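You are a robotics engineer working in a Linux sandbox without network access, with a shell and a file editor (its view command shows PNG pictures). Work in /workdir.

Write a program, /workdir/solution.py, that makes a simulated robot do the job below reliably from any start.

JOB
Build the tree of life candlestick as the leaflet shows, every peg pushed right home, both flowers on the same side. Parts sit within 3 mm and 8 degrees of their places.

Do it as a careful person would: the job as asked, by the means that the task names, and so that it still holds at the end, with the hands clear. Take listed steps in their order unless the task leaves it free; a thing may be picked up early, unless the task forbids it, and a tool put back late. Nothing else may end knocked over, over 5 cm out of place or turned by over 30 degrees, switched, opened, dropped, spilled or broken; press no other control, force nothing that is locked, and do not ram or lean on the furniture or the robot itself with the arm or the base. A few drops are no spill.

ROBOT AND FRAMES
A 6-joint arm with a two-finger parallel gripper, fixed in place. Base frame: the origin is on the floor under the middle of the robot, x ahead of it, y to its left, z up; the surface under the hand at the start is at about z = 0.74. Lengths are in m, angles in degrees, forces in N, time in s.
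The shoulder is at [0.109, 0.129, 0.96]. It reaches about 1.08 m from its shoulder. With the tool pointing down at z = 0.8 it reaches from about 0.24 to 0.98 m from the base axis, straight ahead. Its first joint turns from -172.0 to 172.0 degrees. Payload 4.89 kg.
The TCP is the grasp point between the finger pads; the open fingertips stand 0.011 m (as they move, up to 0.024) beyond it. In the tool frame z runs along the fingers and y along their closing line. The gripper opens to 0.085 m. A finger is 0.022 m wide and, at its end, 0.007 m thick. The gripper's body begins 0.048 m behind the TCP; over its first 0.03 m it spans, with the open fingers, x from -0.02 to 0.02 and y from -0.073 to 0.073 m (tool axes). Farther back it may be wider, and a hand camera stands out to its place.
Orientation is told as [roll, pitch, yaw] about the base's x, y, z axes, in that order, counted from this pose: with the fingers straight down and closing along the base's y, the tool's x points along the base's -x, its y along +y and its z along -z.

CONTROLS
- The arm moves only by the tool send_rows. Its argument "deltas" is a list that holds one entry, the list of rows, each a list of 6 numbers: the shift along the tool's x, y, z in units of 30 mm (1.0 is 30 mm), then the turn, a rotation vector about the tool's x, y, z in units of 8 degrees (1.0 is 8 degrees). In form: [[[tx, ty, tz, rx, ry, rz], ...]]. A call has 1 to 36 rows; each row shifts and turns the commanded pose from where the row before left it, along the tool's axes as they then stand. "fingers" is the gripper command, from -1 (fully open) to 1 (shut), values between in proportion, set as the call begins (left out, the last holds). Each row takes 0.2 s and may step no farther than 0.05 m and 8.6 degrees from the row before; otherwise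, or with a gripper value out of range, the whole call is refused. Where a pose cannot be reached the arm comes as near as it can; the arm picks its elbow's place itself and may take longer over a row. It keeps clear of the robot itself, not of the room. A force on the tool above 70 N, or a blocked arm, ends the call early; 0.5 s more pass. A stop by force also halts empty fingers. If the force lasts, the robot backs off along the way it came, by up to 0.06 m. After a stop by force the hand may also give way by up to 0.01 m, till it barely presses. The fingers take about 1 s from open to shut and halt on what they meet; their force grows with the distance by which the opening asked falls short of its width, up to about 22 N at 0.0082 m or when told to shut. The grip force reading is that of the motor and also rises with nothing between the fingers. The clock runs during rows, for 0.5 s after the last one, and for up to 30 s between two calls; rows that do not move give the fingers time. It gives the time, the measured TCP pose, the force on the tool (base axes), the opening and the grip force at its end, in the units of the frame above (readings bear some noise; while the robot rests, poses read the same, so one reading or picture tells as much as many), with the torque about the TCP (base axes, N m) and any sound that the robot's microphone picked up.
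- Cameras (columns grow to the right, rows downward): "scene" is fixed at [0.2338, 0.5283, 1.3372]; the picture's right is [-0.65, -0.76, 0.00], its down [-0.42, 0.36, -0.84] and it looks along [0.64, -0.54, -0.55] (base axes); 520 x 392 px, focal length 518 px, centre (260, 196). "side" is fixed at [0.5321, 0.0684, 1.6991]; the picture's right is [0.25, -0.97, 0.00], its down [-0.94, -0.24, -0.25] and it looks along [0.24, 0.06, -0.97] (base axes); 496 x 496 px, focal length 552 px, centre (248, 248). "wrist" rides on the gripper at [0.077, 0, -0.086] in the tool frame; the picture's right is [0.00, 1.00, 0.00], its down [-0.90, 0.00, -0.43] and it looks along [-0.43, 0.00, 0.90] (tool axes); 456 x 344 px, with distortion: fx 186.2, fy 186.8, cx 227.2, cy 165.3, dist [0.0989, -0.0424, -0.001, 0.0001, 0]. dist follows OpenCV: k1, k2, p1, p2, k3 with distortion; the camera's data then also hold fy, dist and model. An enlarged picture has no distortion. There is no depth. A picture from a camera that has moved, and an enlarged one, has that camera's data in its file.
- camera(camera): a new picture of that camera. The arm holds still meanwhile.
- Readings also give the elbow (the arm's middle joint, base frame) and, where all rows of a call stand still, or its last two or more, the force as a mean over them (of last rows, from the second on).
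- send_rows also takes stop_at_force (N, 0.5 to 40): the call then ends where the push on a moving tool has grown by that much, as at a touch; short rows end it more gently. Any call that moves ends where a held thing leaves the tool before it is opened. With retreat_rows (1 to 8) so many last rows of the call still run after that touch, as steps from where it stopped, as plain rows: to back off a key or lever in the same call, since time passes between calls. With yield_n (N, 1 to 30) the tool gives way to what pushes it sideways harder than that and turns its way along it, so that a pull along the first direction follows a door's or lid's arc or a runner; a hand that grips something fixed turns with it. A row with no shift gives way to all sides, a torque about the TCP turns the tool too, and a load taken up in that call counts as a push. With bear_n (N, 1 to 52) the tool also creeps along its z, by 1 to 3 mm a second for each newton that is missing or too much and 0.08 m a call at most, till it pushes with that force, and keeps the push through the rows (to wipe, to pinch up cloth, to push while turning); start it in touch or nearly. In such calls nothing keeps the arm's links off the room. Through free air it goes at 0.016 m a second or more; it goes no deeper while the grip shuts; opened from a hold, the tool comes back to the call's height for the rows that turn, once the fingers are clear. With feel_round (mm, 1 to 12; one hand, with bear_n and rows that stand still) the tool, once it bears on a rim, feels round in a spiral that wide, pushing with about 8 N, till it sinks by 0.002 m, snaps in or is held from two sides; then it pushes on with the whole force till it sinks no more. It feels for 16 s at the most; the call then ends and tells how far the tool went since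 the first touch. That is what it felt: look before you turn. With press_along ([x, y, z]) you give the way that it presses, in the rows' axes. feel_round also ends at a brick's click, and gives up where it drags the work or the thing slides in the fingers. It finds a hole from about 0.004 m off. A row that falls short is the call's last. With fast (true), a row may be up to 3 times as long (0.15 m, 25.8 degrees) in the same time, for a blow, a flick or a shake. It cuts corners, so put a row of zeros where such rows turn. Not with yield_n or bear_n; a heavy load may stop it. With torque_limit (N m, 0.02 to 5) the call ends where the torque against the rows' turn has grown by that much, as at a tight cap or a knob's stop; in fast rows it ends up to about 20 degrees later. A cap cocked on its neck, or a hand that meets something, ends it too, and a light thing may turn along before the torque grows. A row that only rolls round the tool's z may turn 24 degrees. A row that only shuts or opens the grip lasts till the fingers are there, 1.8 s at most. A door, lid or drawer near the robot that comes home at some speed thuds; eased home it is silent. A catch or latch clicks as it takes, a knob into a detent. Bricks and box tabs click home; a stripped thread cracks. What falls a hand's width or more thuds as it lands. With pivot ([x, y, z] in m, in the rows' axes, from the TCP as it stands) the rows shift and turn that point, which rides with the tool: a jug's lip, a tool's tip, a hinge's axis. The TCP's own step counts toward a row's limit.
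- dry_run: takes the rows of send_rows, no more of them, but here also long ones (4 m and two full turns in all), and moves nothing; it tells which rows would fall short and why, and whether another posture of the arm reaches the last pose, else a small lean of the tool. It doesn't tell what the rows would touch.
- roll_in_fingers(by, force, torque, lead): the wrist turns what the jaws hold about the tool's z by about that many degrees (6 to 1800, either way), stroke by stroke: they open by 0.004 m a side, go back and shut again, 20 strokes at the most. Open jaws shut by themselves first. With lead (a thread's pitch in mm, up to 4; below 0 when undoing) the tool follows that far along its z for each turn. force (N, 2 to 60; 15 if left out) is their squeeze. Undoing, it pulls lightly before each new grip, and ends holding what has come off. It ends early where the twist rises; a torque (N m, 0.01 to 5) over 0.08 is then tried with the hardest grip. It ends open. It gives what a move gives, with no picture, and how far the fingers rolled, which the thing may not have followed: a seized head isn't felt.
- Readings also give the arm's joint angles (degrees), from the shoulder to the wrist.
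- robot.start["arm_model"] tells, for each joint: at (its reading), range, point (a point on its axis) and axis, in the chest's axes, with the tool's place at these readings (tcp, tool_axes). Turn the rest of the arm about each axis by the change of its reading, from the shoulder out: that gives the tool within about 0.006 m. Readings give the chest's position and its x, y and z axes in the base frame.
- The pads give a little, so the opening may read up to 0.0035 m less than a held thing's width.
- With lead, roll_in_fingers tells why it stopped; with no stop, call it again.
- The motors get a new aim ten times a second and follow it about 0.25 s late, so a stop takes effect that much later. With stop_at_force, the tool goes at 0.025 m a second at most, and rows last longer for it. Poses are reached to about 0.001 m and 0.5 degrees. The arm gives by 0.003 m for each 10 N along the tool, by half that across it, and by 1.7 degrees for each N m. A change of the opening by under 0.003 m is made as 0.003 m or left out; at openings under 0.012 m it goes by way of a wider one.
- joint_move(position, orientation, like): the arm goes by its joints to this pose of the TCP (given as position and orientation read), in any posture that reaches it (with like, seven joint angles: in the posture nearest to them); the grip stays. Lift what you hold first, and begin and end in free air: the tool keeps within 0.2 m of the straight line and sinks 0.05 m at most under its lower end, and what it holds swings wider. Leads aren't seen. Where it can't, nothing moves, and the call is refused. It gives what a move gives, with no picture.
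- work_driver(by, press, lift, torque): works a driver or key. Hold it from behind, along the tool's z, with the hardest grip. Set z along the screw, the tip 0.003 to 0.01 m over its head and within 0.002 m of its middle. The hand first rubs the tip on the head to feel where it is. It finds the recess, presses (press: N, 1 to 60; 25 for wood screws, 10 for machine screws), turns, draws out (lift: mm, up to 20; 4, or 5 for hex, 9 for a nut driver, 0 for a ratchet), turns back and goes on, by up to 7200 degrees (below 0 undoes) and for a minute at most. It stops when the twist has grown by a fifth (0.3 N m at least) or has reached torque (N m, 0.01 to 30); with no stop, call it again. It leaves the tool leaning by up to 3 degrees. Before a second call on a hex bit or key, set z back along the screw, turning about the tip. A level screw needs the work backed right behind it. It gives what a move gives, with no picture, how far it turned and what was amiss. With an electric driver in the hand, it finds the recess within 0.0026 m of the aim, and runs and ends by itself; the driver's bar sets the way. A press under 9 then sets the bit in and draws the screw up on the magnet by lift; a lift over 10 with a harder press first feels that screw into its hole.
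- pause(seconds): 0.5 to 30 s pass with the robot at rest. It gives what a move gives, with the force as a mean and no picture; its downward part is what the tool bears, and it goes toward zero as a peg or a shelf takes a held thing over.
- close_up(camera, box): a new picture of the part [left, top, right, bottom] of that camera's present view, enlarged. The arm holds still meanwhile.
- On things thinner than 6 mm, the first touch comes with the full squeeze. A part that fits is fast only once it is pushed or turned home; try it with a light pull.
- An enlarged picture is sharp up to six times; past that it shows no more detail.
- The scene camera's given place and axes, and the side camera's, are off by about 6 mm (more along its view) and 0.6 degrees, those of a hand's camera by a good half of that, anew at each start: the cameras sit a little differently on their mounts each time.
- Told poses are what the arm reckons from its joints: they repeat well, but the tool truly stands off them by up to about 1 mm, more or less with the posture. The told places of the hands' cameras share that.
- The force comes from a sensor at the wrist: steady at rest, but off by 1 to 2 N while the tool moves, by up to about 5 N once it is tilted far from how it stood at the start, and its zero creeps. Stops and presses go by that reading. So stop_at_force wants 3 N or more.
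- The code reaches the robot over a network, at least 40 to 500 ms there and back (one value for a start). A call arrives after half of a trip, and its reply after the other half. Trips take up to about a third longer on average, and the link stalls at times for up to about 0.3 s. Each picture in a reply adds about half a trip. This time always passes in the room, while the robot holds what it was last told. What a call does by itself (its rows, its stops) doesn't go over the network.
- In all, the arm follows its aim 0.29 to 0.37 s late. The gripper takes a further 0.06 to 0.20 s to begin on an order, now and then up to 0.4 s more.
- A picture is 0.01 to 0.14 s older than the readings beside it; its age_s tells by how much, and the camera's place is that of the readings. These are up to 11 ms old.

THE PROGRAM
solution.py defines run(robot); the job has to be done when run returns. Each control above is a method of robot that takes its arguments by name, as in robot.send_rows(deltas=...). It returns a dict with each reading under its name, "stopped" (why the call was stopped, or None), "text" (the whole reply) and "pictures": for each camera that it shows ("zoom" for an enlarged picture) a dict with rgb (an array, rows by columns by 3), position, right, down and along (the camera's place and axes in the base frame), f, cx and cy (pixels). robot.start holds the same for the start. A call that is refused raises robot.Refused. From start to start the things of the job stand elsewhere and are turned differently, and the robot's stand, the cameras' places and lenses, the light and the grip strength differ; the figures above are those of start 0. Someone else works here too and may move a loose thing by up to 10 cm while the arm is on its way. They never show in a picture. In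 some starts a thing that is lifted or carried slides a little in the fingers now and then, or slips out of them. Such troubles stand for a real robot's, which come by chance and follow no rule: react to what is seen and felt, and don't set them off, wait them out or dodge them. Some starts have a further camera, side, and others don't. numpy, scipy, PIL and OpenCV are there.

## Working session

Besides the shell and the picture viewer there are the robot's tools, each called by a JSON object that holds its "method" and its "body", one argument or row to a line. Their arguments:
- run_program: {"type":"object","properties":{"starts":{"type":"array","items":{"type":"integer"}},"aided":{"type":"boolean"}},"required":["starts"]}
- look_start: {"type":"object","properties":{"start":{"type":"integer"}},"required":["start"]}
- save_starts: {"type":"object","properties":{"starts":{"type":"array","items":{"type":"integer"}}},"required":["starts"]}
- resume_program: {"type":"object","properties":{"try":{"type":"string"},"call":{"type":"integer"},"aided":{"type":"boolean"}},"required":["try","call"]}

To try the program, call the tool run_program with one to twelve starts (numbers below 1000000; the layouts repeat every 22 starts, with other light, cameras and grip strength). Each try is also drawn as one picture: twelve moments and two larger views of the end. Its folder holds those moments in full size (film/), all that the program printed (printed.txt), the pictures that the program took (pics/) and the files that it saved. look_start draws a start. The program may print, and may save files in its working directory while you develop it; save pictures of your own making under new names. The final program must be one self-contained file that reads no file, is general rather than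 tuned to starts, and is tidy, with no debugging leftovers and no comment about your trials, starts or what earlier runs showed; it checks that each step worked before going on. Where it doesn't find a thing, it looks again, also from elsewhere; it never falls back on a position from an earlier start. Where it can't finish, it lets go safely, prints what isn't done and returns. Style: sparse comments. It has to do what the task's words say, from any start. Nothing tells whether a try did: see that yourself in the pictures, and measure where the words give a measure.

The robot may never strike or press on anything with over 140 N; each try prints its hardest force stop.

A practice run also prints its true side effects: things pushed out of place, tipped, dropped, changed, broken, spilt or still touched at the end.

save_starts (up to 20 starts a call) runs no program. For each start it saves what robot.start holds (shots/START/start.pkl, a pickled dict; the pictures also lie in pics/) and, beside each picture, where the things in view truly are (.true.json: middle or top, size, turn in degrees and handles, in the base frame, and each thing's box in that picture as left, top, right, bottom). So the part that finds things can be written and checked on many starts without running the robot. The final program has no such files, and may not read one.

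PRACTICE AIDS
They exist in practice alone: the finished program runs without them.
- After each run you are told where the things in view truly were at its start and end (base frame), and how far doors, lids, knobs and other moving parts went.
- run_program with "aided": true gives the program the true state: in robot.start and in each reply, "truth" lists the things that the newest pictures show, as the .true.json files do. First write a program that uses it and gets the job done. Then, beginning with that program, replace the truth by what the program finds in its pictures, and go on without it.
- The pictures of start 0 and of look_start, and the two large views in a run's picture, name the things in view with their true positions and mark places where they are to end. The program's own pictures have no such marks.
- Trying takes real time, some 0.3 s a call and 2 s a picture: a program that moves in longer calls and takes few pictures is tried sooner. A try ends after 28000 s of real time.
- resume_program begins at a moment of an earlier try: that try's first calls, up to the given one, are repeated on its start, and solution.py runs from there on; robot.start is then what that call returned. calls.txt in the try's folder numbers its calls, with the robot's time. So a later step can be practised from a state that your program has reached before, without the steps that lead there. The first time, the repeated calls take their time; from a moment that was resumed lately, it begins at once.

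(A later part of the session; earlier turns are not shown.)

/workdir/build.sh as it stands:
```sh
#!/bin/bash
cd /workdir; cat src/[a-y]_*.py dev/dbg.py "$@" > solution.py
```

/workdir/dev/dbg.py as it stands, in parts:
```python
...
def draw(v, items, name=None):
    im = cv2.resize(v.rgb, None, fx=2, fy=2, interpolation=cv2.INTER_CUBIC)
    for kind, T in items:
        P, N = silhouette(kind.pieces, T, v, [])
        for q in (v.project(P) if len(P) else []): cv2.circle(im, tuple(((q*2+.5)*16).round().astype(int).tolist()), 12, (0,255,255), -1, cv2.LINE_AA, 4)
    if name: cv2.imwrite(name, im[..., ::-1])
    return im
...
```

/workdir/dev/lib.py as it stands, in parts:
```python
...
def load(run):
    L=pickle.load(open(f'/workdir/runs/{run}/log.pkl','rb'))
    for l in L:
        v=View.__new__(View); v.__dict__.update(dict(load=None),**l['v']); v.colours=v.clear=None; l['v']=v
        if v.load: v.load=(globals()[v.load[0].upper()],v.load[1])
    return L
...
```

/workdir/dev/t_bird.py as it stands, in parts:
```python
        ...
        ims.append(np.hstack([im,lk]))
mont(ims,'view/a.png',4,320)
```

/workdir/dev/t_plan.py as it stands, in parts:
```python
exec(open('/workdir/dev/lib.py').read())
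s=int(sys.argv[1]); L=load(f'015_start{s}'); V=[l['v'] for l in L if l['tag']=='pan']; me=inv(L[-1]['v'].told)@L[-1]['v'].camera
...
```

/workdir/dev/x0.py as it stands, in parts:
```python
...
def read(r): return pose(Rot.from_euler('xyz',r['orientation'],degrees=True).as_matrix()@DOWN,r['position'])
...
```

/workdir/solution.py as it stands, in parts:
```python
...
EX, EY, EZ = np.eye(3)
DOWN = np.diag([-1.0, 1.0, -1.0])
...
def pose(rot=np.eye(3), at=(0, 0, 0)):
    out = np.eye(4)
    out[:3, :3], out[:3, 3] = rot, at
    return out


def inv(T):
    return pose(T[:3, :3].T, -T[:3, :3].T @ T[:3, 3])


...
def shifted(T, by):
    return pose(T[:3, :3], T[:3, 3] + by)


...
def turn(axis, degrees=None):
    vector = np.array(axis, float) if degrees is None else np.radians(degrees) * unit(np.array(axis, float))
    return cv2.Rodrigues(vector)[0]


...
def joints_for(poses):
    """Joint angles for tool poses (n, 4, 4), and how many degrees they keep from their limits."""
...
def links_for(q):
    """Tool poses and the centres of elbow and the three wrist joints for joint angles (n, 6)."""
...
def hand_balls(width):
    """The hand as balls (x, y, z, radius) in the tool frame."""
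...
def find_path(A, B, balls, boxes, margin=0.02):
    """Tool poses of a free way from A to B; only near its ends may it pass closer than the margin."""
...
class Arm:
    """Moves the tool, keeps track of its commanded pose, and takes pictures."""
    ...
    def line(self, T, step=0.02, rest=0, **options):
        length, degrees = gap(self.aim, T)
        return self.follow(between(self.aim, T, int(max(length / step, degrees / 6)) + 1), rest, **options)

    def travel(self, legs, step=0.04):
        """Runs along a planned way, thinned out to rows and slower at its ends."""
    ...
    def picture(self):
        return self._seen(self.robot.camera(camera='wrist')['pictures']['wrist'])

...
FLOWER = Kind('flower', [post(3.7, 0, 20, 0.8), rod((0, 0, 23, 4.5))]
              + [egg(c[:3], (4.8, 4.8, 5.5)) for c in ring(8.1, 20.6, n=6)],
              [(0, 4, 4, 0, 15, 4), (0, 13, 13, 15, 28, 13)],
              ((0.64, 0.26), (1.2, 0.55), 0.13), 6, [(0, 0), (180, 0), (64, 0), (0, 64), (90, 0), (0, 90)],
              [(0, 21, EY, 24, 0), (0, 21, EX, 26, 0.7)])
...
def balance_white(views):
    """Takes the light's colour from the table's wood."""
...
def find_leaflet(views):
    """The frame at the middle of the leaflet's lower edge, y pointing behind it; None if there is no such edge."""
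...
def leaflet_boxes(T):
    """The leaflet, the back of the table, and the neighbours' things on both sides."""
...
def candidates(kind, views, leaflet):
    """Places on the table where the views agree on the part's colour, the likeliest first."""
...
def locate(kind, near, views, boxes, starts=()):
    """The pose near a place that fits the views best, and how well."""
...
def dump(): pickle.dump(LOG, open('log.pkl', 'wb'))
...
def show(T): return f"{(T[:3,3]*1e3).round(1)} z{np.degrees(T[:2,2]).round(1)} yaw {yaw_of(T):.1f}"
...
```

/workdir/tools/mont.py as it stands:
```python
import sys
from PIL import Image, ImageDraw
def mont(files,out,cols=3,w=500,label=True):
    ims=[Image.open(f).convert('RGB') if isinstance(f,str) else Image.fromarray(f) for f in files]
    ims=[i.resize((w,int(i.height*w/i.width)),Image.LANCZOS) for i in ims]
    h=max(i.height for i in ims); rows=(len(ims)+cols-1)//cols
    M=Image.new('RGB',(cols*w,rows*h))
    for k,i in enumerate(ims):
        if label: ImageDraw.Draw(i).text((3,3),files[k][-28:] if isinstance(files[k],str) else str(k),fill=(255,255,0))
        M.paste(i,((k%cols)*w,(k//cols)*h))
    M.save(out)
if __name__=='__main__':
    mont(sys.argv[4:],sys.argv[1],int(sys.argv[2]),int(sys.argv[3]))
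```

```bash
cd /workdir; grep -n '==\|Looking' runs/017_start8/out.txt | head -30; awk '/== bough/{f=1} f' runs/017_start8/out.txt | cut -c1-170 | grep -v '^     [0-9-]' | head -150
```

```text
3:== trunk 55.5
45:== bough 174.1
93:== left flower 299.5
97:Looking again: the flower has moved.
102:== left flower 381.1
140:== right flower 517.1
178:Looking again: the right flower is not pinched home.
190:Looking again: not home: left flower, right flower.
195:== left flower 752.0
206:== right flower 800.6
207:Looking again: no flower is found.
213:== right flower 846.5
214:Looking again: no flower is found.
220:== right flower 891.7
221:Looking again: no flower is found.
227:== right flower 937.9
228:Looking again: no flower is found.
234:== right flower 984.0
235:Looking again: no flower is found.
241:== right flower 1030.0
242:Looking again: no flower is found.
248:== right flower 1074.9
249:Looking again: no flower is found.
255:== right flower 1119.9
256:Looking again: no flower is found.
262:== right flower 1165.4
263:Looking again: no flower is found.
269:Looking again: not home: trunk, bough, left flower.
271:== trunk 1247.0
273:Looking again: the trunk cannot be gripped where it is.
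== bough 174.1
  locate [612.5  87.9 762. ] z[0.1 0. ] yaw 40.4 met 1.02 moved [-0.9789 -0.807   0.4242]
  grasp [-6.2  0.  30.2] z[19.6  0. ] yaw 180.0 lean 20 open 40 tool [607.8  83.9 792.2] z[14.8 12.7] yaw -139.6
   near met 1.00 1.00 [ 0.594   0.198  -0.3017] tool off [  0.5463   0.0349 -71.9848]
   near met 1.00 1.00 [ 0.8098  0.3399 -0.6732] tool off [ -0.5836   0.5377 -29.8327]
   near met 1.00 1.00 [ 0.8886  0.448  -0.8152] tool off [ 0.6135 -0.4762 -0.2576]
   grip t=202.9 [608.6  84.6 791.5] aim-at [ 0.1 -0.  -1.1] F [-0.9  0.   1.3] M [-0.07, -0.14, -0.06] w 0.0221 23.9  
   held [0.  0.3 0. ] z[-0.  -0.7] yaw -0.1  loose [0.  0.3 0.2] z[-0.2 -0.7] yaw -0.1
   track met 1.00 across -2.95 along 1.61 [ 0.3  0.2 -0.2] SLID tip [ 5.61  0.15 33.64]
   parent met 1.00 [ 0.8 -0.3 -0.2] z[-0.1  0.1] yaw -0.2
   track met 1.00 across -0.18 along 0.09 [0.1 0.1 0. ] tip [ 5.62  0.18 33.65]
   track met 1.00 across 0.02 along -0.03 [ 0.2 -0.1 -0.1] tip [ 5.61  0.17 33.65]
   miss [-0.2 -0.3 -0.2] z[ 0.  -0.1] yaw -0.0
   track met 1.00 across -0.09 along -0.01 [ 0.1  0.  -0. ] tip [ 5.6   0.17 33.65]
   miss [-0.   0.8  0.6] z[-0.5 -0.2] yaw -0.0
   track met 1.00 across -0.17 along 0.04 [ 0.1  0.1 -0. ] tip [ 5.62  0.15 33.65]
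   miss [ 0.3 -0.4 -0.5] z[-0.   0.4] yaw -0.0
   track met 1.00 across -0.15 along 0.09 [ 0.2  0.1 -0.1] tip [ 5.59  0.14 33.65]
   miss [ 0.4 -0.2  0.3] z[ 0.  -0.1] yaw 0.0
   track met 1.00 across -0.25 along 0.16 [ 0.1  0.1 -0. ] tip [ 5.61  0.11 33.66]
   miss [-0.8  0.8  0.3] z[ 0. -0.] yaw 0.0
   track met 1.00 across -0.28 along 0.14 [0.  0.2 0. ] tip [ 5.63  0.18 33.66]
   miss [ 0.3 -0.  -0. ] z[ 0.  -0.1] yaw -0.0
   track met 1.00 across -0.23 along 0.10 [ 0.1  0.1 -0. ] tip [ 5.62  0.18 33.66]
   miss [ 0.6  0.1 -0.4] z[-0.4 -0.2] yaw -0.0
   track met 1.00 across -0.27 along 0.15 [ 0.1  0.2 -0. ] tip [ 5.62  0.15 33.66]
   miss [-0.6 -0.3  0.2] z[ 0.1 -0.1] yaw 0.0
  check [861.3  35.1 739.2] z[ 0. -0.] yaw -3.9 
     trunk 0.95 [ 0.2022  0.2681 -0.4866] 4.0
     bough 0.92 [-0.1554 -0.5751  1.3725] 4.0
== left flower 299.5
  locate [ 756.5 -196.2  739.2] z[-0.1  0. ] yaw 25.7 met 1.02 moved [-0.7128 -0.3511  0.231 ]
  grasp [-7.6  0.  40.9] z[36.8  0. ] yaw 180.0 lean 40 open 42 tool [ 749.6 -199.5  780.1] z[33.2 16. ] yaw -154.3
   near met 0.01 0.01 [-0.0041  0.0047 -0.0037] tool off [ -1.1372   1.0061 -70.7522]
Looking again: the flower has moved.
survey ['wreath [682.8  71.4 761.9] z[ 0. -0.] yaw 40.6', 'socket [ 706.7 -222.8  739.3] z[ 0. -0.] yaw -1.8', 'socket [775.7 149.9 739.7] z[ 0.1 -0. ] yaw 3.4', 'flower 
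  check [861.4  35.2 739.2] z[ 0. -0.] yaw -3.8 
     trunk 0.94 [ 0.1964  0.0042 -0.5271] 3.9
     bough 0.91 [-0.0735 -0.4663  1.3909] 4.1
== left flower 381.1
  locate [ 827.  -231.5  739.3] z[ 0.1 -0. ] yaw 7.7 met 1.05 moved [-0.842  -0.4128 -0.0491]
  grasp [-7.6  0.  40.9] z[36.8  0. ] yaw 180.0 lean 40 open 42 tool [ 822.4 -225.5  780.3] z[ 22.4 -29.1] yaw 127.7
   near met 0.95 0.93 [0.0355 0.0031 0.1643] tool off [  0.6624   2.1776 -72.2778]
   near met 0.93 0.92 [-0.0341  0.0299  0.2104] tool off [  0.0233  -0.2563 -29.3905]
   near met 0.92 0.86 [ 0.1164 -0.2473  0.0729] tool off [ 0.1881  0.3586 -0.5693]
   grip t=414.1 [ 822.4 -226.1  780.6] aim-at [-0.4 -2.3 -1.5] F [-1.3 -1.2  0.9] M [0.21, -0.12, 0.17] w 0.0258 23.8  
   held [ 0.  -0.5  0.1] z[-0.   0.4] yaw -0.2  loose [-1.1 -0.5  0.4] z[0.9 0.4] yaw -0.2
   track met 0.96 across -0.12 along -1.52 [-0.   0.2 -0. ] tip [21.06 -0.43 36.39]
   parent met 0.95 [-0.1 -0.7  0.2] z[-0.3  0.2] yaw -0.5
   track met 0.94 across -0.13 along -1.72 [-0.1  0.6 -0.1] tip [21.05 -0.44 36.39]
   track met 0.95 across -0.17 along -2.32 [-0.1  1.1 -0. ] tip [21.05 -0.43 36.39]
   miss [ 0.4 -0.3 -0.2] z[ 0.1 -0.1] yaw 0.2
   track met 0.94 across -0.15 along -1.89 [-0.1  0.8 -0. ] tip [21.05 -0.44 36.39]
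   miss [-0.9  0.5 -0.1] z[ 0.1 -0. ] yaw 0.2
   track met 0.95 across -0.16 along -2.16 [-0.  1. -0.] tip [21.05 -0.42 36.39]
   miss [ 0.2  0.  -0.2] z[ 0.1 -0.1] yaw 0.2
   track met 0.95 across -0.15 along -2.00 [-0.1  0.8 -0.1] tip [21.05 -0.43 36.38]
   miss [ 0.5 -0.2 -0.2] z[ 0.1 -0.1] yaw -0.3
   track met 0.95 across -0.17 along -2.30 [0.  1.1 0. ] tip [21.05 -0.42 36.39]
   miss [-0.7  0.6 -0.2] z[ 0.1 -0.1] yaw 0.2
   track met 0.95 across -0.14 along -1.82 [-0.1  0.8 -0. ] tip [21.05 -0.42 36.39]
   miss [-0.6 -0.3  0.8] z[ 0.1 -0.1] yaw 0.2
   track met 0.95 across -0.15 along -2.02 [-0.1  0.9 -0. ] tip [21.05 -0.42 36.39]
   miss [ 0.6 -0.6 -0.2] z[-0.   0.4] yaw 0.2
   inside 6.0 [861.3  35.4 829.8] z[-0.1 -0.6] yaw -5.2 [0.5  4.02 0.85]
   inside 9.7 [861.6  35.5 829.7] z[-0.2 -0.5] yaw -5.2 [0.43 3.52 0.44]
   inside 13.3 [861.7  35.8 829.7] z[-0.2 -0.5] yaw -5.2 [0.15 3.6  0.57]
   pinch t=482.9 [825.4  28.8 858.2] aim-at [-0.6 -1.  -1.1] F [-0.3  0.4  0.1] M [-0.03, -0.04, 0.01] w 0.0456 0.1  
   pinch t=485.7 [824.4  29.3 858.4] aim-at [ 0.1 -1.1 -0.9] F [-0.3  0.3  0.1] M [0.0, -0.02, 0.01] w 0.0394 0.1  
   pinch t=488.5 [825.5  29.4 858.4] aim-at [-0.3 -1.2 -0.7] F [-0.2  0.4 -0.3] M [-0.03, 0.07, 0.0] w 0.0357 0.2  
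   pinch t=491.1 [825.8  30.2 858.7] aim-at [-1.  -1.1 -0.9] F [-0.1  0.4 -0.1] M [-0.02, -0.02, -0.01] w 0.0326 0.1  
   pinch t=493.8 [824.6  31.6 858.7] aim-at [-0.3 -1.  -1. ] F [-0.1  0.3 -0.1] M [-0.01, 0.02, 0.0] w 0.0296 0.1  
   pinch t=500.3 [824.6  31.6 858.7] aim-at [-0.3 -1.  -1. ] F [-0.1  0.6 -0. ] M [-0.06, 0.03, 0.01] w 0.0289 24.1  
  check [861.1  34.9 739.4] z[-0. -0.] yaw -3.8 
     trunk 0.99 [ 0.6521  0.504  -0.2328] 2.5
     bough 0.93 [ 0.6663 -0.4846  0.8599] 2.2
     left flower 0.93 [ 0.742  -0.5387  1.2055] 3.4
== right flower 517.1
  locate [ 803.8 -189.4  742.4] z[50.9  6.9] yaw 93.5 met 0.89 moved [-1.1694 -0.0633  1.3553]
  grasp [-16.5   0.   34.5] z[53.8  0. ] yaw 180.0 lean 70 open 42 tool [ 828.4 -191.9  771.5] z[ 2.2 19.4] yaw -165.3
   near met 0.87 0.86 [ 0.0101 -0.5155  0.1829] tool off [ -0.0155   1.2317 -71.007 ]
   near met 0.90 0.91 [-0.0622 -0.5594  0.1366] tool off [ -0.4342   0.1077 -29.6423]
   near met 0.89 0.86 [ 0.1092 -0.4416 -0.2229] tool off [ 0.7612  0.3097 -0.5306]
   grip t=552.6 [ 828.4 -191.9  770.9] aim-at [ 0.6 -1.  -1. ] F [-0.   1.5  0.6] M [-0.23, 0.04, -0.02] w 0.0258 23.9  
   held [ 0.   0.2 -0.4] z[0.  0.5] yaw -0.5  loose [-0.8  0.2 -0.6] z[-0.2  0.5] yaw -0.8
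   track met 0.93 across 0.01 along -0.22 [ 0.2 -0.3  0.1] tip [27.01 -0.44 27.06]
   parent met 0.98 [ 0.5  0.2 -0.6] z[-0.4  0.3] yaw -0.2
   track met 0.93 across 0.03 along -0.45 [ 0.1 -0.7  0.1] tip [27.   -0.44 27.06]
   track met 0.93 across 0.00 along -0.10 [0.2 0.  0.1] tip [27.   -0.44 27.06]
   miss [0.3 0.1 1.1] z[-0.3 -0.1] yaw 0.1
   track met 0.90 across -0.01 along -0.16 [0.2 0.2 0.1] tip [27.01 -0.43 27.06]
   miss [-0.   0.1 -0.5] z[0.4 0.1] yaw 0.1
   track met 0.90 across -0.03 along -0.22 [0.2 0.3 0.1] tip [27.01 -0.43 27.06]
   miss [ 0.2  0.3 -0.1] z[ 0.1 -0.3] yaw 0.1
   track met 0.91 across -0.03 along -0.36 [0.2 0.2 0.1] tip [27.01 -0.43 27.06]
   miss [ 0.2 -0.1 -0.2] z[-0.   0.4] yaw 0.2
   inside 5.7 [863.5  37.9 828.7] z[-0.5  0.2] yaw -7.1 [-1.36 -0.26  2.44]
   inside 6.7 [863.3  35.6 828.7] z[-0.1  0.1] yaw 2.0 [-1.78  0.53  1.62]
   inside 6.9 [863.3  37.6 828.6] z[-0.   0.6] yaw 2.5 [-1.83  0.36  2.58]
   JAM 0.0 0.0
   parent met 0.98 [-0.4 -2.4 -0.2] z[-0.3 -0.2] yaw -5.3
   track met 0.90 across -0.00 along -0.15 [0.1 0.4 0.1] tip [27.   -0.43 27.05]
   miss [0.  0.4 0.3] z[0.1 0.2] yaw 0.1
   track met 0.93 across -0.01 along -0.21 [0.2 0.4 0.1] tip [27.   -0.42 27.05]
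   miss [-0.4 -0.3  0.2] z[-0.2 -0.2] yaw 0.0
   track met 0.91 across -0.01 along -0.06 [0.1 0.6 0.1] tip [27.   -0.43 27.05]
   miss [0.2 0.2 0.1] z[0.1 0.2] yaw 0.0
   inside 8.3 [863.1  35.1 828.4] z[-0.4  0.4] yaw -4.6 [-1.66 -0.33  2.23]
   inside 12.1 [863.6  35.3 828.5] z[-0.7  0.4] yaw -4.2 [-0.97 -0.73  2.08]
   pinch t=624.0 [899.1  23.7 857.7] aim-at [-0.2 -1.6 -1.7] F [-0.3  0.3  0.4] M [-0.04, -0.01, -0.01] w 0.0469 0.1  
   pinch t=626.9 [898.9  24.8 857. ] aim-at [-0.1 -2.5 -1.4] F [-0.2  0.2  0.2] M [-0.04, 0.04, -0.01] w 0.0408 0.0  
   pinch t=629.8 [898.9  23.8 857.3] aim-at [ 0.  -2.3 -1.3] F [-0.2  0.4  0.2] M [-0.03, -0.03, -0.01] w 0.0357 0.1  
   pinch t=632.5 [898.9  24.9 857.4] aim-at [ 0.2 -2.2 -1.4] F [-0.3  0.3 -0. ] M [-0.06, -0.04, -0.01] w 0.0326 0.1  
   pinch t=635.1 [899.1  25.9 857.2] aim-at [ 0.3 -1.6 -1.3] F [-0.1  0.4  0.1] M [0.01, 0.02, 0.0] w 0.0296 0.1  
   pinch t=637.2 [898.9  26.9 857.8] aim-at [ 0.5 -2.6 -1.9] F [0.1 1.7 1.6] M [0.11, 0.0, -0.04] w 0.018 24.1  
Looking again: the right flower is not pinched home.
survey ['wreath [683.   71.5 761.7] z[-0.  -0.1] yaw 40.3', 'socket [ 706.7 -222.9  739. ] z[-0.  -0.1] yaw 4.1', 'socket [775.8 149.9 739.7] z[0. 0.] yaw 6.2', 'candle [
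  check [862.3  34.  739.4] z[-0. -0.] yaw -2.5 
     trunk 0.97 [ 0.3198 -0.1267 -0.4006] 0.8
     bough 0.95 [ 0.3515 -0.6009  0.9542] 2.1
     left flower 0.96 [ 0.8589 -0.9028  2.8753] 3.6
     right flower 0.00 [ 0. -0. -0.] 0.0
  check [862.6  34.5 739. ] z[-0. -0.] yaw -2.5 
     trunk 0.98 [ 0.104   0.0614 -0.4037] 2.3
     bough 0.94 [ 0.0735 -0.527   0.9465] 3.7
     left flower 1.00 [ 0.7898 -0.6895  3.0421] 2.7
     right flower 0.00 [ 0. -0. -0.] 0.0
Looking again: not home: left flower, right flower.
survey ['wreath [682.8  71.4 761.6] z[0.1 0.1] yaw 40.4', 'socket [ 706.7 -223.   739.1] z[-0. -0.] yaw 11.1', 'socket [775.8 150.1 739.5] z[ 0.1 -0. ] yaw 9.7', 'flower 
  check [862.6  34.5 739.1] z[-0. -0.] yaw -2.6 
     trunk 0.95 [ 0.102  -1.0492 -0.3405] 1.3
     bough 0.93 [ 0.2204 -0.5927  1.2951] 2.1
== left flower 752.0
   pinch t=766.9 [826.3  25.9 858.3] aim-at [-0.3 -2.5 -1.4] F [-0.2  0.5  0.1] M [-0.03, 0.0, 0.01] w 0.0459 0.1  
   pinch t=769.8 [826.2  25.8 858.4] aim-at [-0.1 -2.1 -1.6] F [-0.3  0.5 -0. ] M [-0.08, -0.05, 0.0] w 0.0401 0.0  
   pinch t=772.5 [826.3  26.7 858.4] aim-at [-0.1 -2.6 -1.8] F [-0.5  0.4 -0. ] M [-0.07, -0.02, 0.0] w 0.036 0.0  
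   pinch t=775.1 [826.2  27.  857.6] aim-at [ 0.1 -2.4 -1.2] F [-0.6  0.7  0.2] M [-0.07, -0.11, 0.0] w 0.0326 0.2  
   pinch t=778.0 [827.2  28.8 858.3] aim-at [-0.6 -2.5 -1.3] F [-0.8  0.6  0.1] M [-0.05, -0.09, -0.01] w 0.0299 0.7  
   pinch t=784.4 [827.1  28.8 858.4] aim-at [-0.5 -2.5 -1.4] F [-0.7  1.   0.2] M [-0.08, -0.01, 0.0] w 0.0289 23.6  
  check [862.6  34.3 739.2] z[-0. -0.] yaw -2.4 
     trunk 0.90 [ 0.2429 -0.5838 -0.2879] 0.4
     bough 0.96 [ 0.4258 -0.298   0.9424] 1.0
     left flower 0.92 [ 0.7393 -0.2512  1.4481] 3.2
== right flower 800.6
Looking again: no flower is found.
survey ['wreath [682.9  71.7 761.8] z[ 0.1 -0.1] yaw 40.3', 'socket [775.8 149.8 740. ] z[0.1 0. ] yaw 7.5', 'socket [ 706.6 -222.9  739.2] z[ 0.  -0.1] yaw 13.5', 'candl
  check [862.4  34.4 739. ] z[-0.  -0.1] yaw -2.4 
     trunk 0.90 [ 0.2513 -0.4877 -0.2847] 0.3
     bough 0.97 [ 0.491  -0.2612  0.9873] 0.8
     left flower 0.92 [ 0.7218 -0.4444  1.4958] 3.0
```

View /workdir/runs/017_start8/film.png

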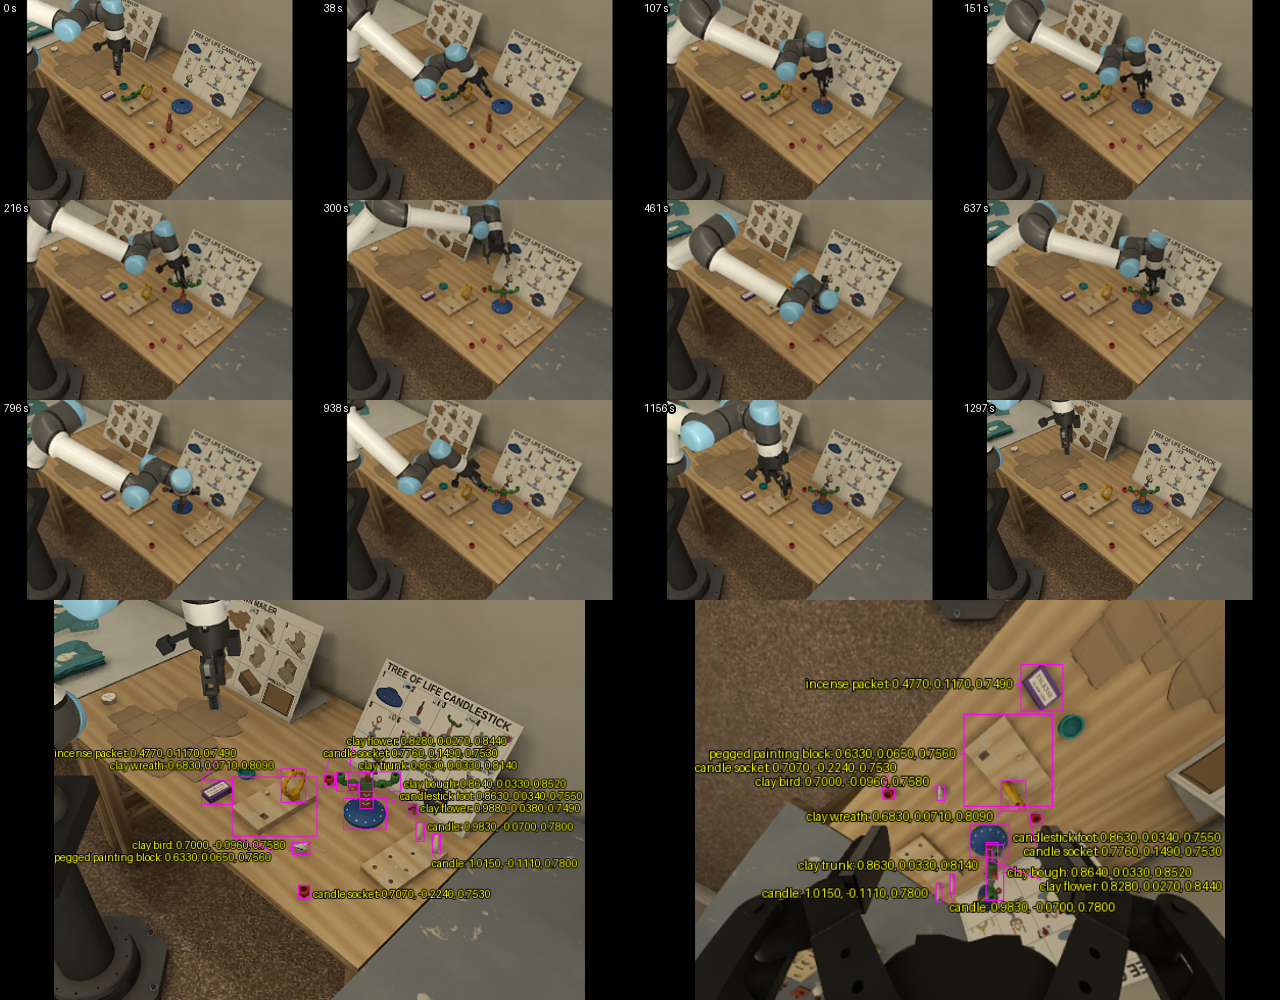

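```bash
cd /workdir && cat > dev/see.py <<'E'
exec(open('/workdir/dev/lib.py').read())
L=load(sys.argv[1])
if len(sys.argv)==2:
    last=None; out=[]
    for i,l in enumerate(L):
        k=l['tag'][:4]+':'+l.get('kind','')[:3]
        if k!=last: out.append(f'{i} {k}')
        last=k
    print(', '.join(out)); sys.exit()
ims=[]; idx=[]
for a in sys.argv[2].split(','):
    idx+=list(range(int(a.split('-')[0]),int(a.split('-')[-1])+1))
for i in idx:
    l=L[i]; v=l['v']; items=[]
    if l.get('T') is not None: items.append((globals()[l['kind'].upper()],l['T']))
    if v.load and l['tag']=='parent': items.append((v.load[0],v.tool@v.load[1]))
    for n,T in l.get('tree',{}).items(): items.append((globals()[n.split()[-1].upper()],T))
    g=v.rgb; v.rgb=(255*(g/255.)**.7).astype(np.uint8)
    im=draw(v,items); cv2.putText(im,f"{i} {l['tag']}",(5,40),0,1.3,(255,255,0),2); ims.append(im)
cols=int(sys.argv[3]) if len(sys.argv)>3 else 4
mont(ims,'view/a.png',cols,1500//cols,label=False)
E
python3 dev/see.py 017_start8 | cut -c1-900
```

```text
0 pan:, 4 dots:, 10 loca:tru, 12 appr:tru, 15 grip:tru, 16 trac:tru, 17 pare:foo, 20 trac:tru, 29 tree:, 31 loca:bou, 33 appr:bou, 36 grip:bou, 37 trac:bou, 38 pare:tru, 41 trac:bou, 50 tree:, 52 loca:flo, 54 appr:flo, 55 pan:, 59 tree:, 61 loca:flo, 63 appr:flo, 66 grip:flo, 67 trac:flo, 68 pare:bou, 71 trac:flo, 79 pare:bou, 82 tree:, 84 loca:flo, 86 appr:flo, 89 grip:flo, 90 trac:flo, 91 pare:bou, 94 trac:flo, 99 pare:bou, 103 trac:flo, 106 pare:bou, 108 pan:, 112 tree:, 116 pan:, 120 tree:, 124 pan:, 128 tree:, 130 pan:, 134 tree:, 136 pan:, 140 tree:, 142 pan:, 146 tree:, 148 pan:, 152 tree:, 154 pan:, 158 tree:, 160 pan:, 164 tree:, 166 pan:, 170 tree:, 172 pan:, 176 tree:, 180 pan:, 184 loca:tru
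```

```bash
cd /workdir && python3 dev/see.py 017_start8 79,81,84,85,89,98-102,106,107
```

```text
(no output)
```

View /workdir/view/a.png

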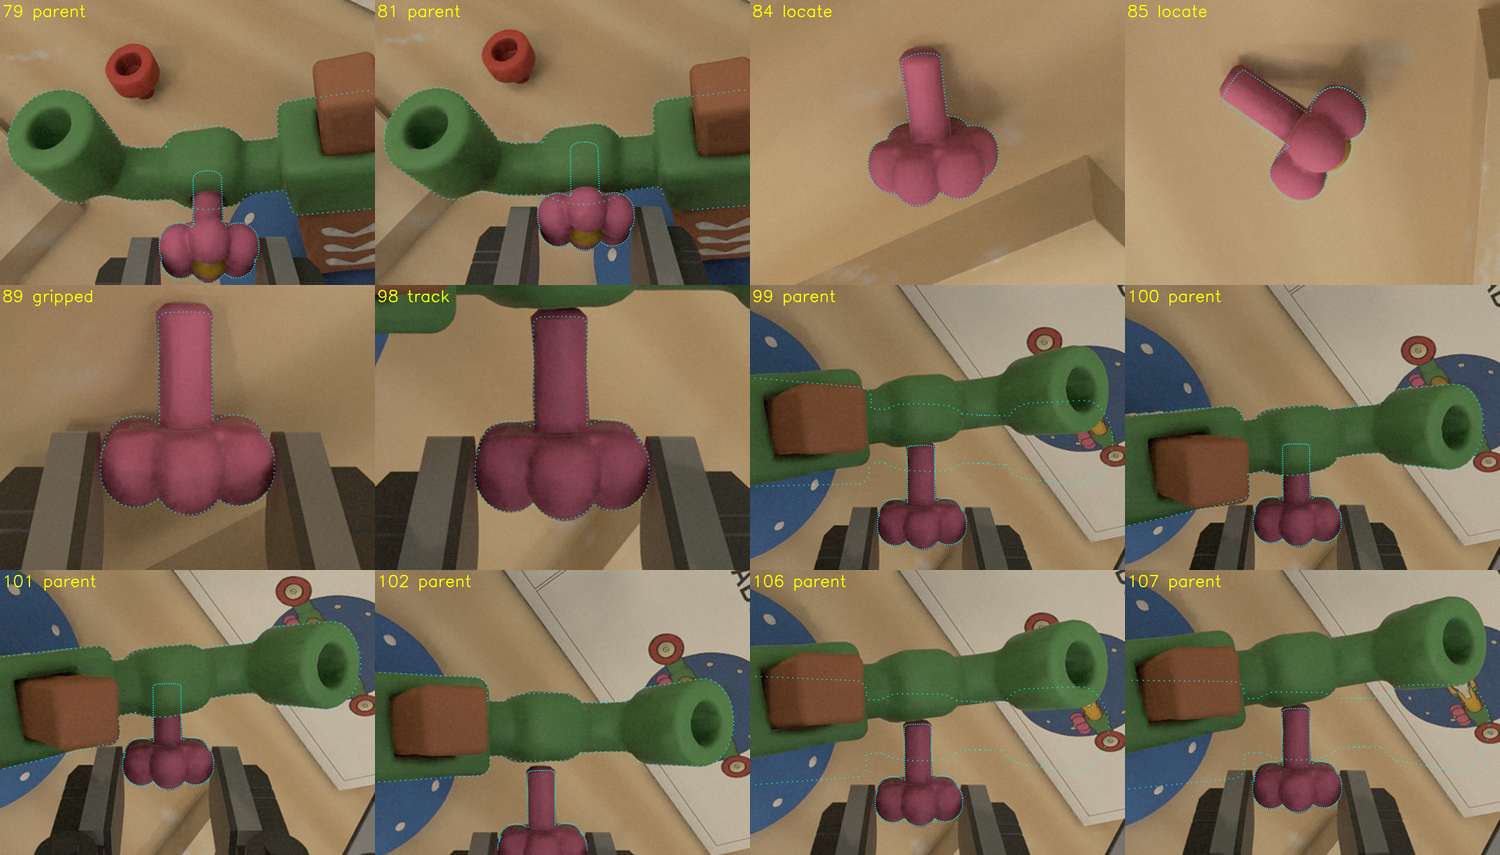

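```bash
cd /workdir && cp solution.py /tmp/sol_prev.py && cat > dev/e8.py <<'E'
def run(robot):
    a=Arm(robot); print([ (j['range']) for j in robot.start['arm_model']['joints']] if 'joints' in robot.start['arm_model'] else robot.start['arm_model'])
    T=pose(turn(EZ,20)@turn(EY,-20)@DOWN,(.78,.0,.95)); a.travel(find_path(a.aim,T,hand_balls(.085),[]))
    R=[]
    def go(P,tag,rest=2):
        a.line(P,rest=rest); v=a.picture(); R.append((tag,a.aim.copy(),v.tool,a.last['position'],a.last['orientation'],a.last['joint angles']))
    q0=joints_for(T[None])[0]; base=links_for(q0)[0][0]
    for j in (0,1,2):
        for s in (1,2,3,4,5,6,5,4,3,2,1,0):
            q=q0.copy(); q[0,j]+=s*.03; go(links_for(q)[0][0]@inv(base)@T,f'j{j} {s}')
    for k in range(3): go(T,'same',rest=5)
    for k in range(4):
        a.line(shifted(T,.004*EZ)); go(T,'down')
    for k in range(1,11): go(shifted(T,-.001*k*EZ),'ramp')
    pickle.dump(R,open('r.pkl','wb'))
E
./build.sh dev/e8.py; cat > dev/t_miss.py <<'E'
exec(open('/workdir/dev/lib.py').read())
L=load('017_start8'); V0=[l['v'] for l in L[:4]]; balance_white(V0); me=inv(L[20]['v'].told)@L[20]['v'].camera
for v in V0: v.camera=v.told@me
lf=find_leaflet(V0)
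for a in (130,136):
    V=[l['v'] for l in L[a:a+4]]; c=candidates(FLOWER,V,lf); print(c[:5].round(3).tolist())
    near=np.array([.988,.038,.74]); 
    for B in ([],leaflet_boxes(lf)):
        T,met=locate(FLOWER,near,V,B); print(None if T is None else show(T),met)
E
python3 dev/t_miss.py
```

```text
[[0.986, 0.036, 0.74]]
[970.8  49.1 742.1] z[ 51.3 -19.5] yaw 71.6 0.2923272762336386
[970.8  49.1 742.1] z[ 51.3 -19.5] yaw 71.6 0.2923272762336386
[[0.986, 0.036, 0.74]]
[974.4  49.6 742.4] z[ 42.4 -28.7] yaw 49.0 0.36538510562174403
[974.4  49.6 742.4] z[ 42.4 -28.7] yaw 49.0 0.36538510562174403
```

{"method": "run_program", "body": {
  "starts": [9],
  "aided": true
}}

```text
start 9: the program ran to its end; ended at 114 s after 111 calls; force stops 0; side effects: none; picture: runs/018_start9/film.png
truly, at the start (base frame, m): candlestick foot middle [0.726, 0.12, 0.755], turned -90.0 degrees; clay trunk middle [0.847, 0.219, 0.802], turned -180.0 degrees; clay bough middle [0.627, 0.318, 0.784], turned 68.0 degrees; clay wreath middle [0.696, 0.336, 0.809], turned 68.0 degrees; clay bird middle [0.935, 0.26, 0.758], turned -21.0 degrees; candle socket middle [0.951, 0.192, 0.753], turned -154.0 degrees; candle middle [0.945, 0.112, 0.78], turned -45.0 degrees; clay flower middle [0.782, -0.02, 0.754], turned -80.0 degrees; candle socket middle [1.049, 0.156, 0.753], turned -40.0 degrees; candle middle [0.981, 0.075, 0.78], turned -45.0 degrees; clay flower middle [0.832, -0.128, 0.754], turned 88.0 degrees
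truly, at the end (base frame, m): candlestick foot middle [0.726, 0.12, 0.755], turned -90.0 degrees; clay trunk middle [0.847, 0.219, 0.802], turned -180.0 degrees; clay bough middle [0.627, 0.318, 0.784], turned 68.0 degrees; clay wreath middle [0.696, 0.336, 0.809], turned 68.0 degrees; clay bird middle [0.935, 0.26, 0.758], turned -21.0 degrees; candle socket middle [0.951, 0.192, 0.753], turned -154.0 degrees; candle middle [0.945, 0.112, 0.78], turned -45.0 degrees; clay flower middle [0.782, -0.02, 0.754], turned -80.0 degrees; candle socket middle [1.049, 0.156, 0.753], turned -40.0 degrees; candle middle [0.981, 0.075, 0.78], turned -45.0 degrees; clay flower middle [0.832, -0.128, 0.754], turned 88.0 degrees; drilled painting block middle [0.912, 0.042, 0.749], turned -45.0 degrees; pegged painting block middle [0.654, 0.307, 0.756], turned -22.0 degrees
{'at': [-53.26, -16.54, 0.0, 113.67, 97.07, 90.0, -53.22], 'range': [[-170.0, 170.0], [-95.0, 112.0], [0.0, 0.0], [2.0, 164.0], [-66.0, 273.0], [-170.0, 170.0], [-175.0, 175.0]], 'point': [[0.06, 0.0, 0.0], [0.1706, 0.0825, 0.0], [0.1706, 0.0825, 0.0], [-0.0068, 0.1011, 0.4074], [0.2259, -0.2106, 0.3587], [0.3277, -0.1346, 0.3587], [0.3874, -0.2147, 0.2586]], 'axis': [[0.0, 0.0, 1.0], [0.8014, 0.5981, 0.0], [0.0, 0.0, 0.0], [0.8014, 0.5981, 0.0], [-0.8014, -0.5981, 0.0], [-0.5981, 0.8014, 0.001], [-0.0006, 0.0009, -1.0]], 'slides': [False, False, False, False, False, False, False], 'tcp': [0.3874, -0.2145, 0.1166], 'tool_axes': [[-1.0, 0.0007, 0.0006], [0.0007, 1.0, 0.0009], [-0.0006, 0.0009, -1.0]]}
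```

```bash
cd /workdir && ls && wc -l src/*.py dev/*.py && cat build.sh && cat dev/e8.py
```

```text
build.sh
dev
pics
runs
shots
solution.py
src
start0
tools
view
   248 src/a_kin.py
   169 src/b_arm.py
   131 src/c_shape.py
   253 src/d_fit.py
   224 src/e_find.py
   109 src/f_plan.py
    42 src/g_steps.py
   212 src/h_table.py
   356 src/i_job.py
    54 dev/cal0.py
    11 dev/colour0.py
    16 dev/cover.py
    24 dev/dbg.py
    27 dev/e1.py
    22 dev/e2.py
    31 dev/e3.py
    34 dev/e4.py
     7 dev/e5.py
     6 dev/e6.py
    10 dev/e7.py
    15 dev/e8.py
    50 dev/fitshape.py
    10 dev/holes.py
     6 dev/leaf.py
    29 dev/lib.py
    59 dev/meas.py
    21 dev/see.py
    26 dev/shapes_param.py
    17 dev/t_bird.py
     7 dev/t_find.py
     9 dev/t_miss.py
    14 dev/t_parts.py
    14 dev/t_plan.py
    73 dev/x0.py
    60 dev/x1.py
  2396 total
#!/bin/bash
cd /workdir; cat src/[a-y]_*.py dev/dbg.py "$@" > solution.py
def run(robot):
    a=Arm(robot); print([ (j['range']) for j in robot.start['arm_model']['joints']] if 'joints' in robot.start['arm_model'] else robot.start['arm_model'])
    T=pose(turn(EZ,20)@turn(EY,-20)@DOWN,(.78,.0,.95)); a.travel(find_path(a.aim,T,hand_balls(.085),[]))
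    R=[]
    def go(P,tag,rest=2):
        a.line(P,rest=rest); v=a.picture(); R.append((tag,a.aim.copy(),v.tool,a.last['position'],a.last['orientation'],a.last['joint angles']))
    q0=joints_for(T[None])[0]; base=links_for(q0)[0][0]
    for j in (0,1,2):
        for s in (1,2,3,4,5,6,5,4,3,2,1,0):
            q=q0.copy(); q[0,j]+=s*.03; go(links_for(q)[0][0]@inv(base)@T,f'j{j} {s}')
    for k in range(3): go(T,'same',rest=5)
    for k in range(4):
        a.line(shifted(T,.004*EZ)); go(T,'down')
    for k in range(1,11): go(shifted(T,-.001*k*EZ),'ramp')
    pickle.dump(R,open('r.pkl','wb'))
```

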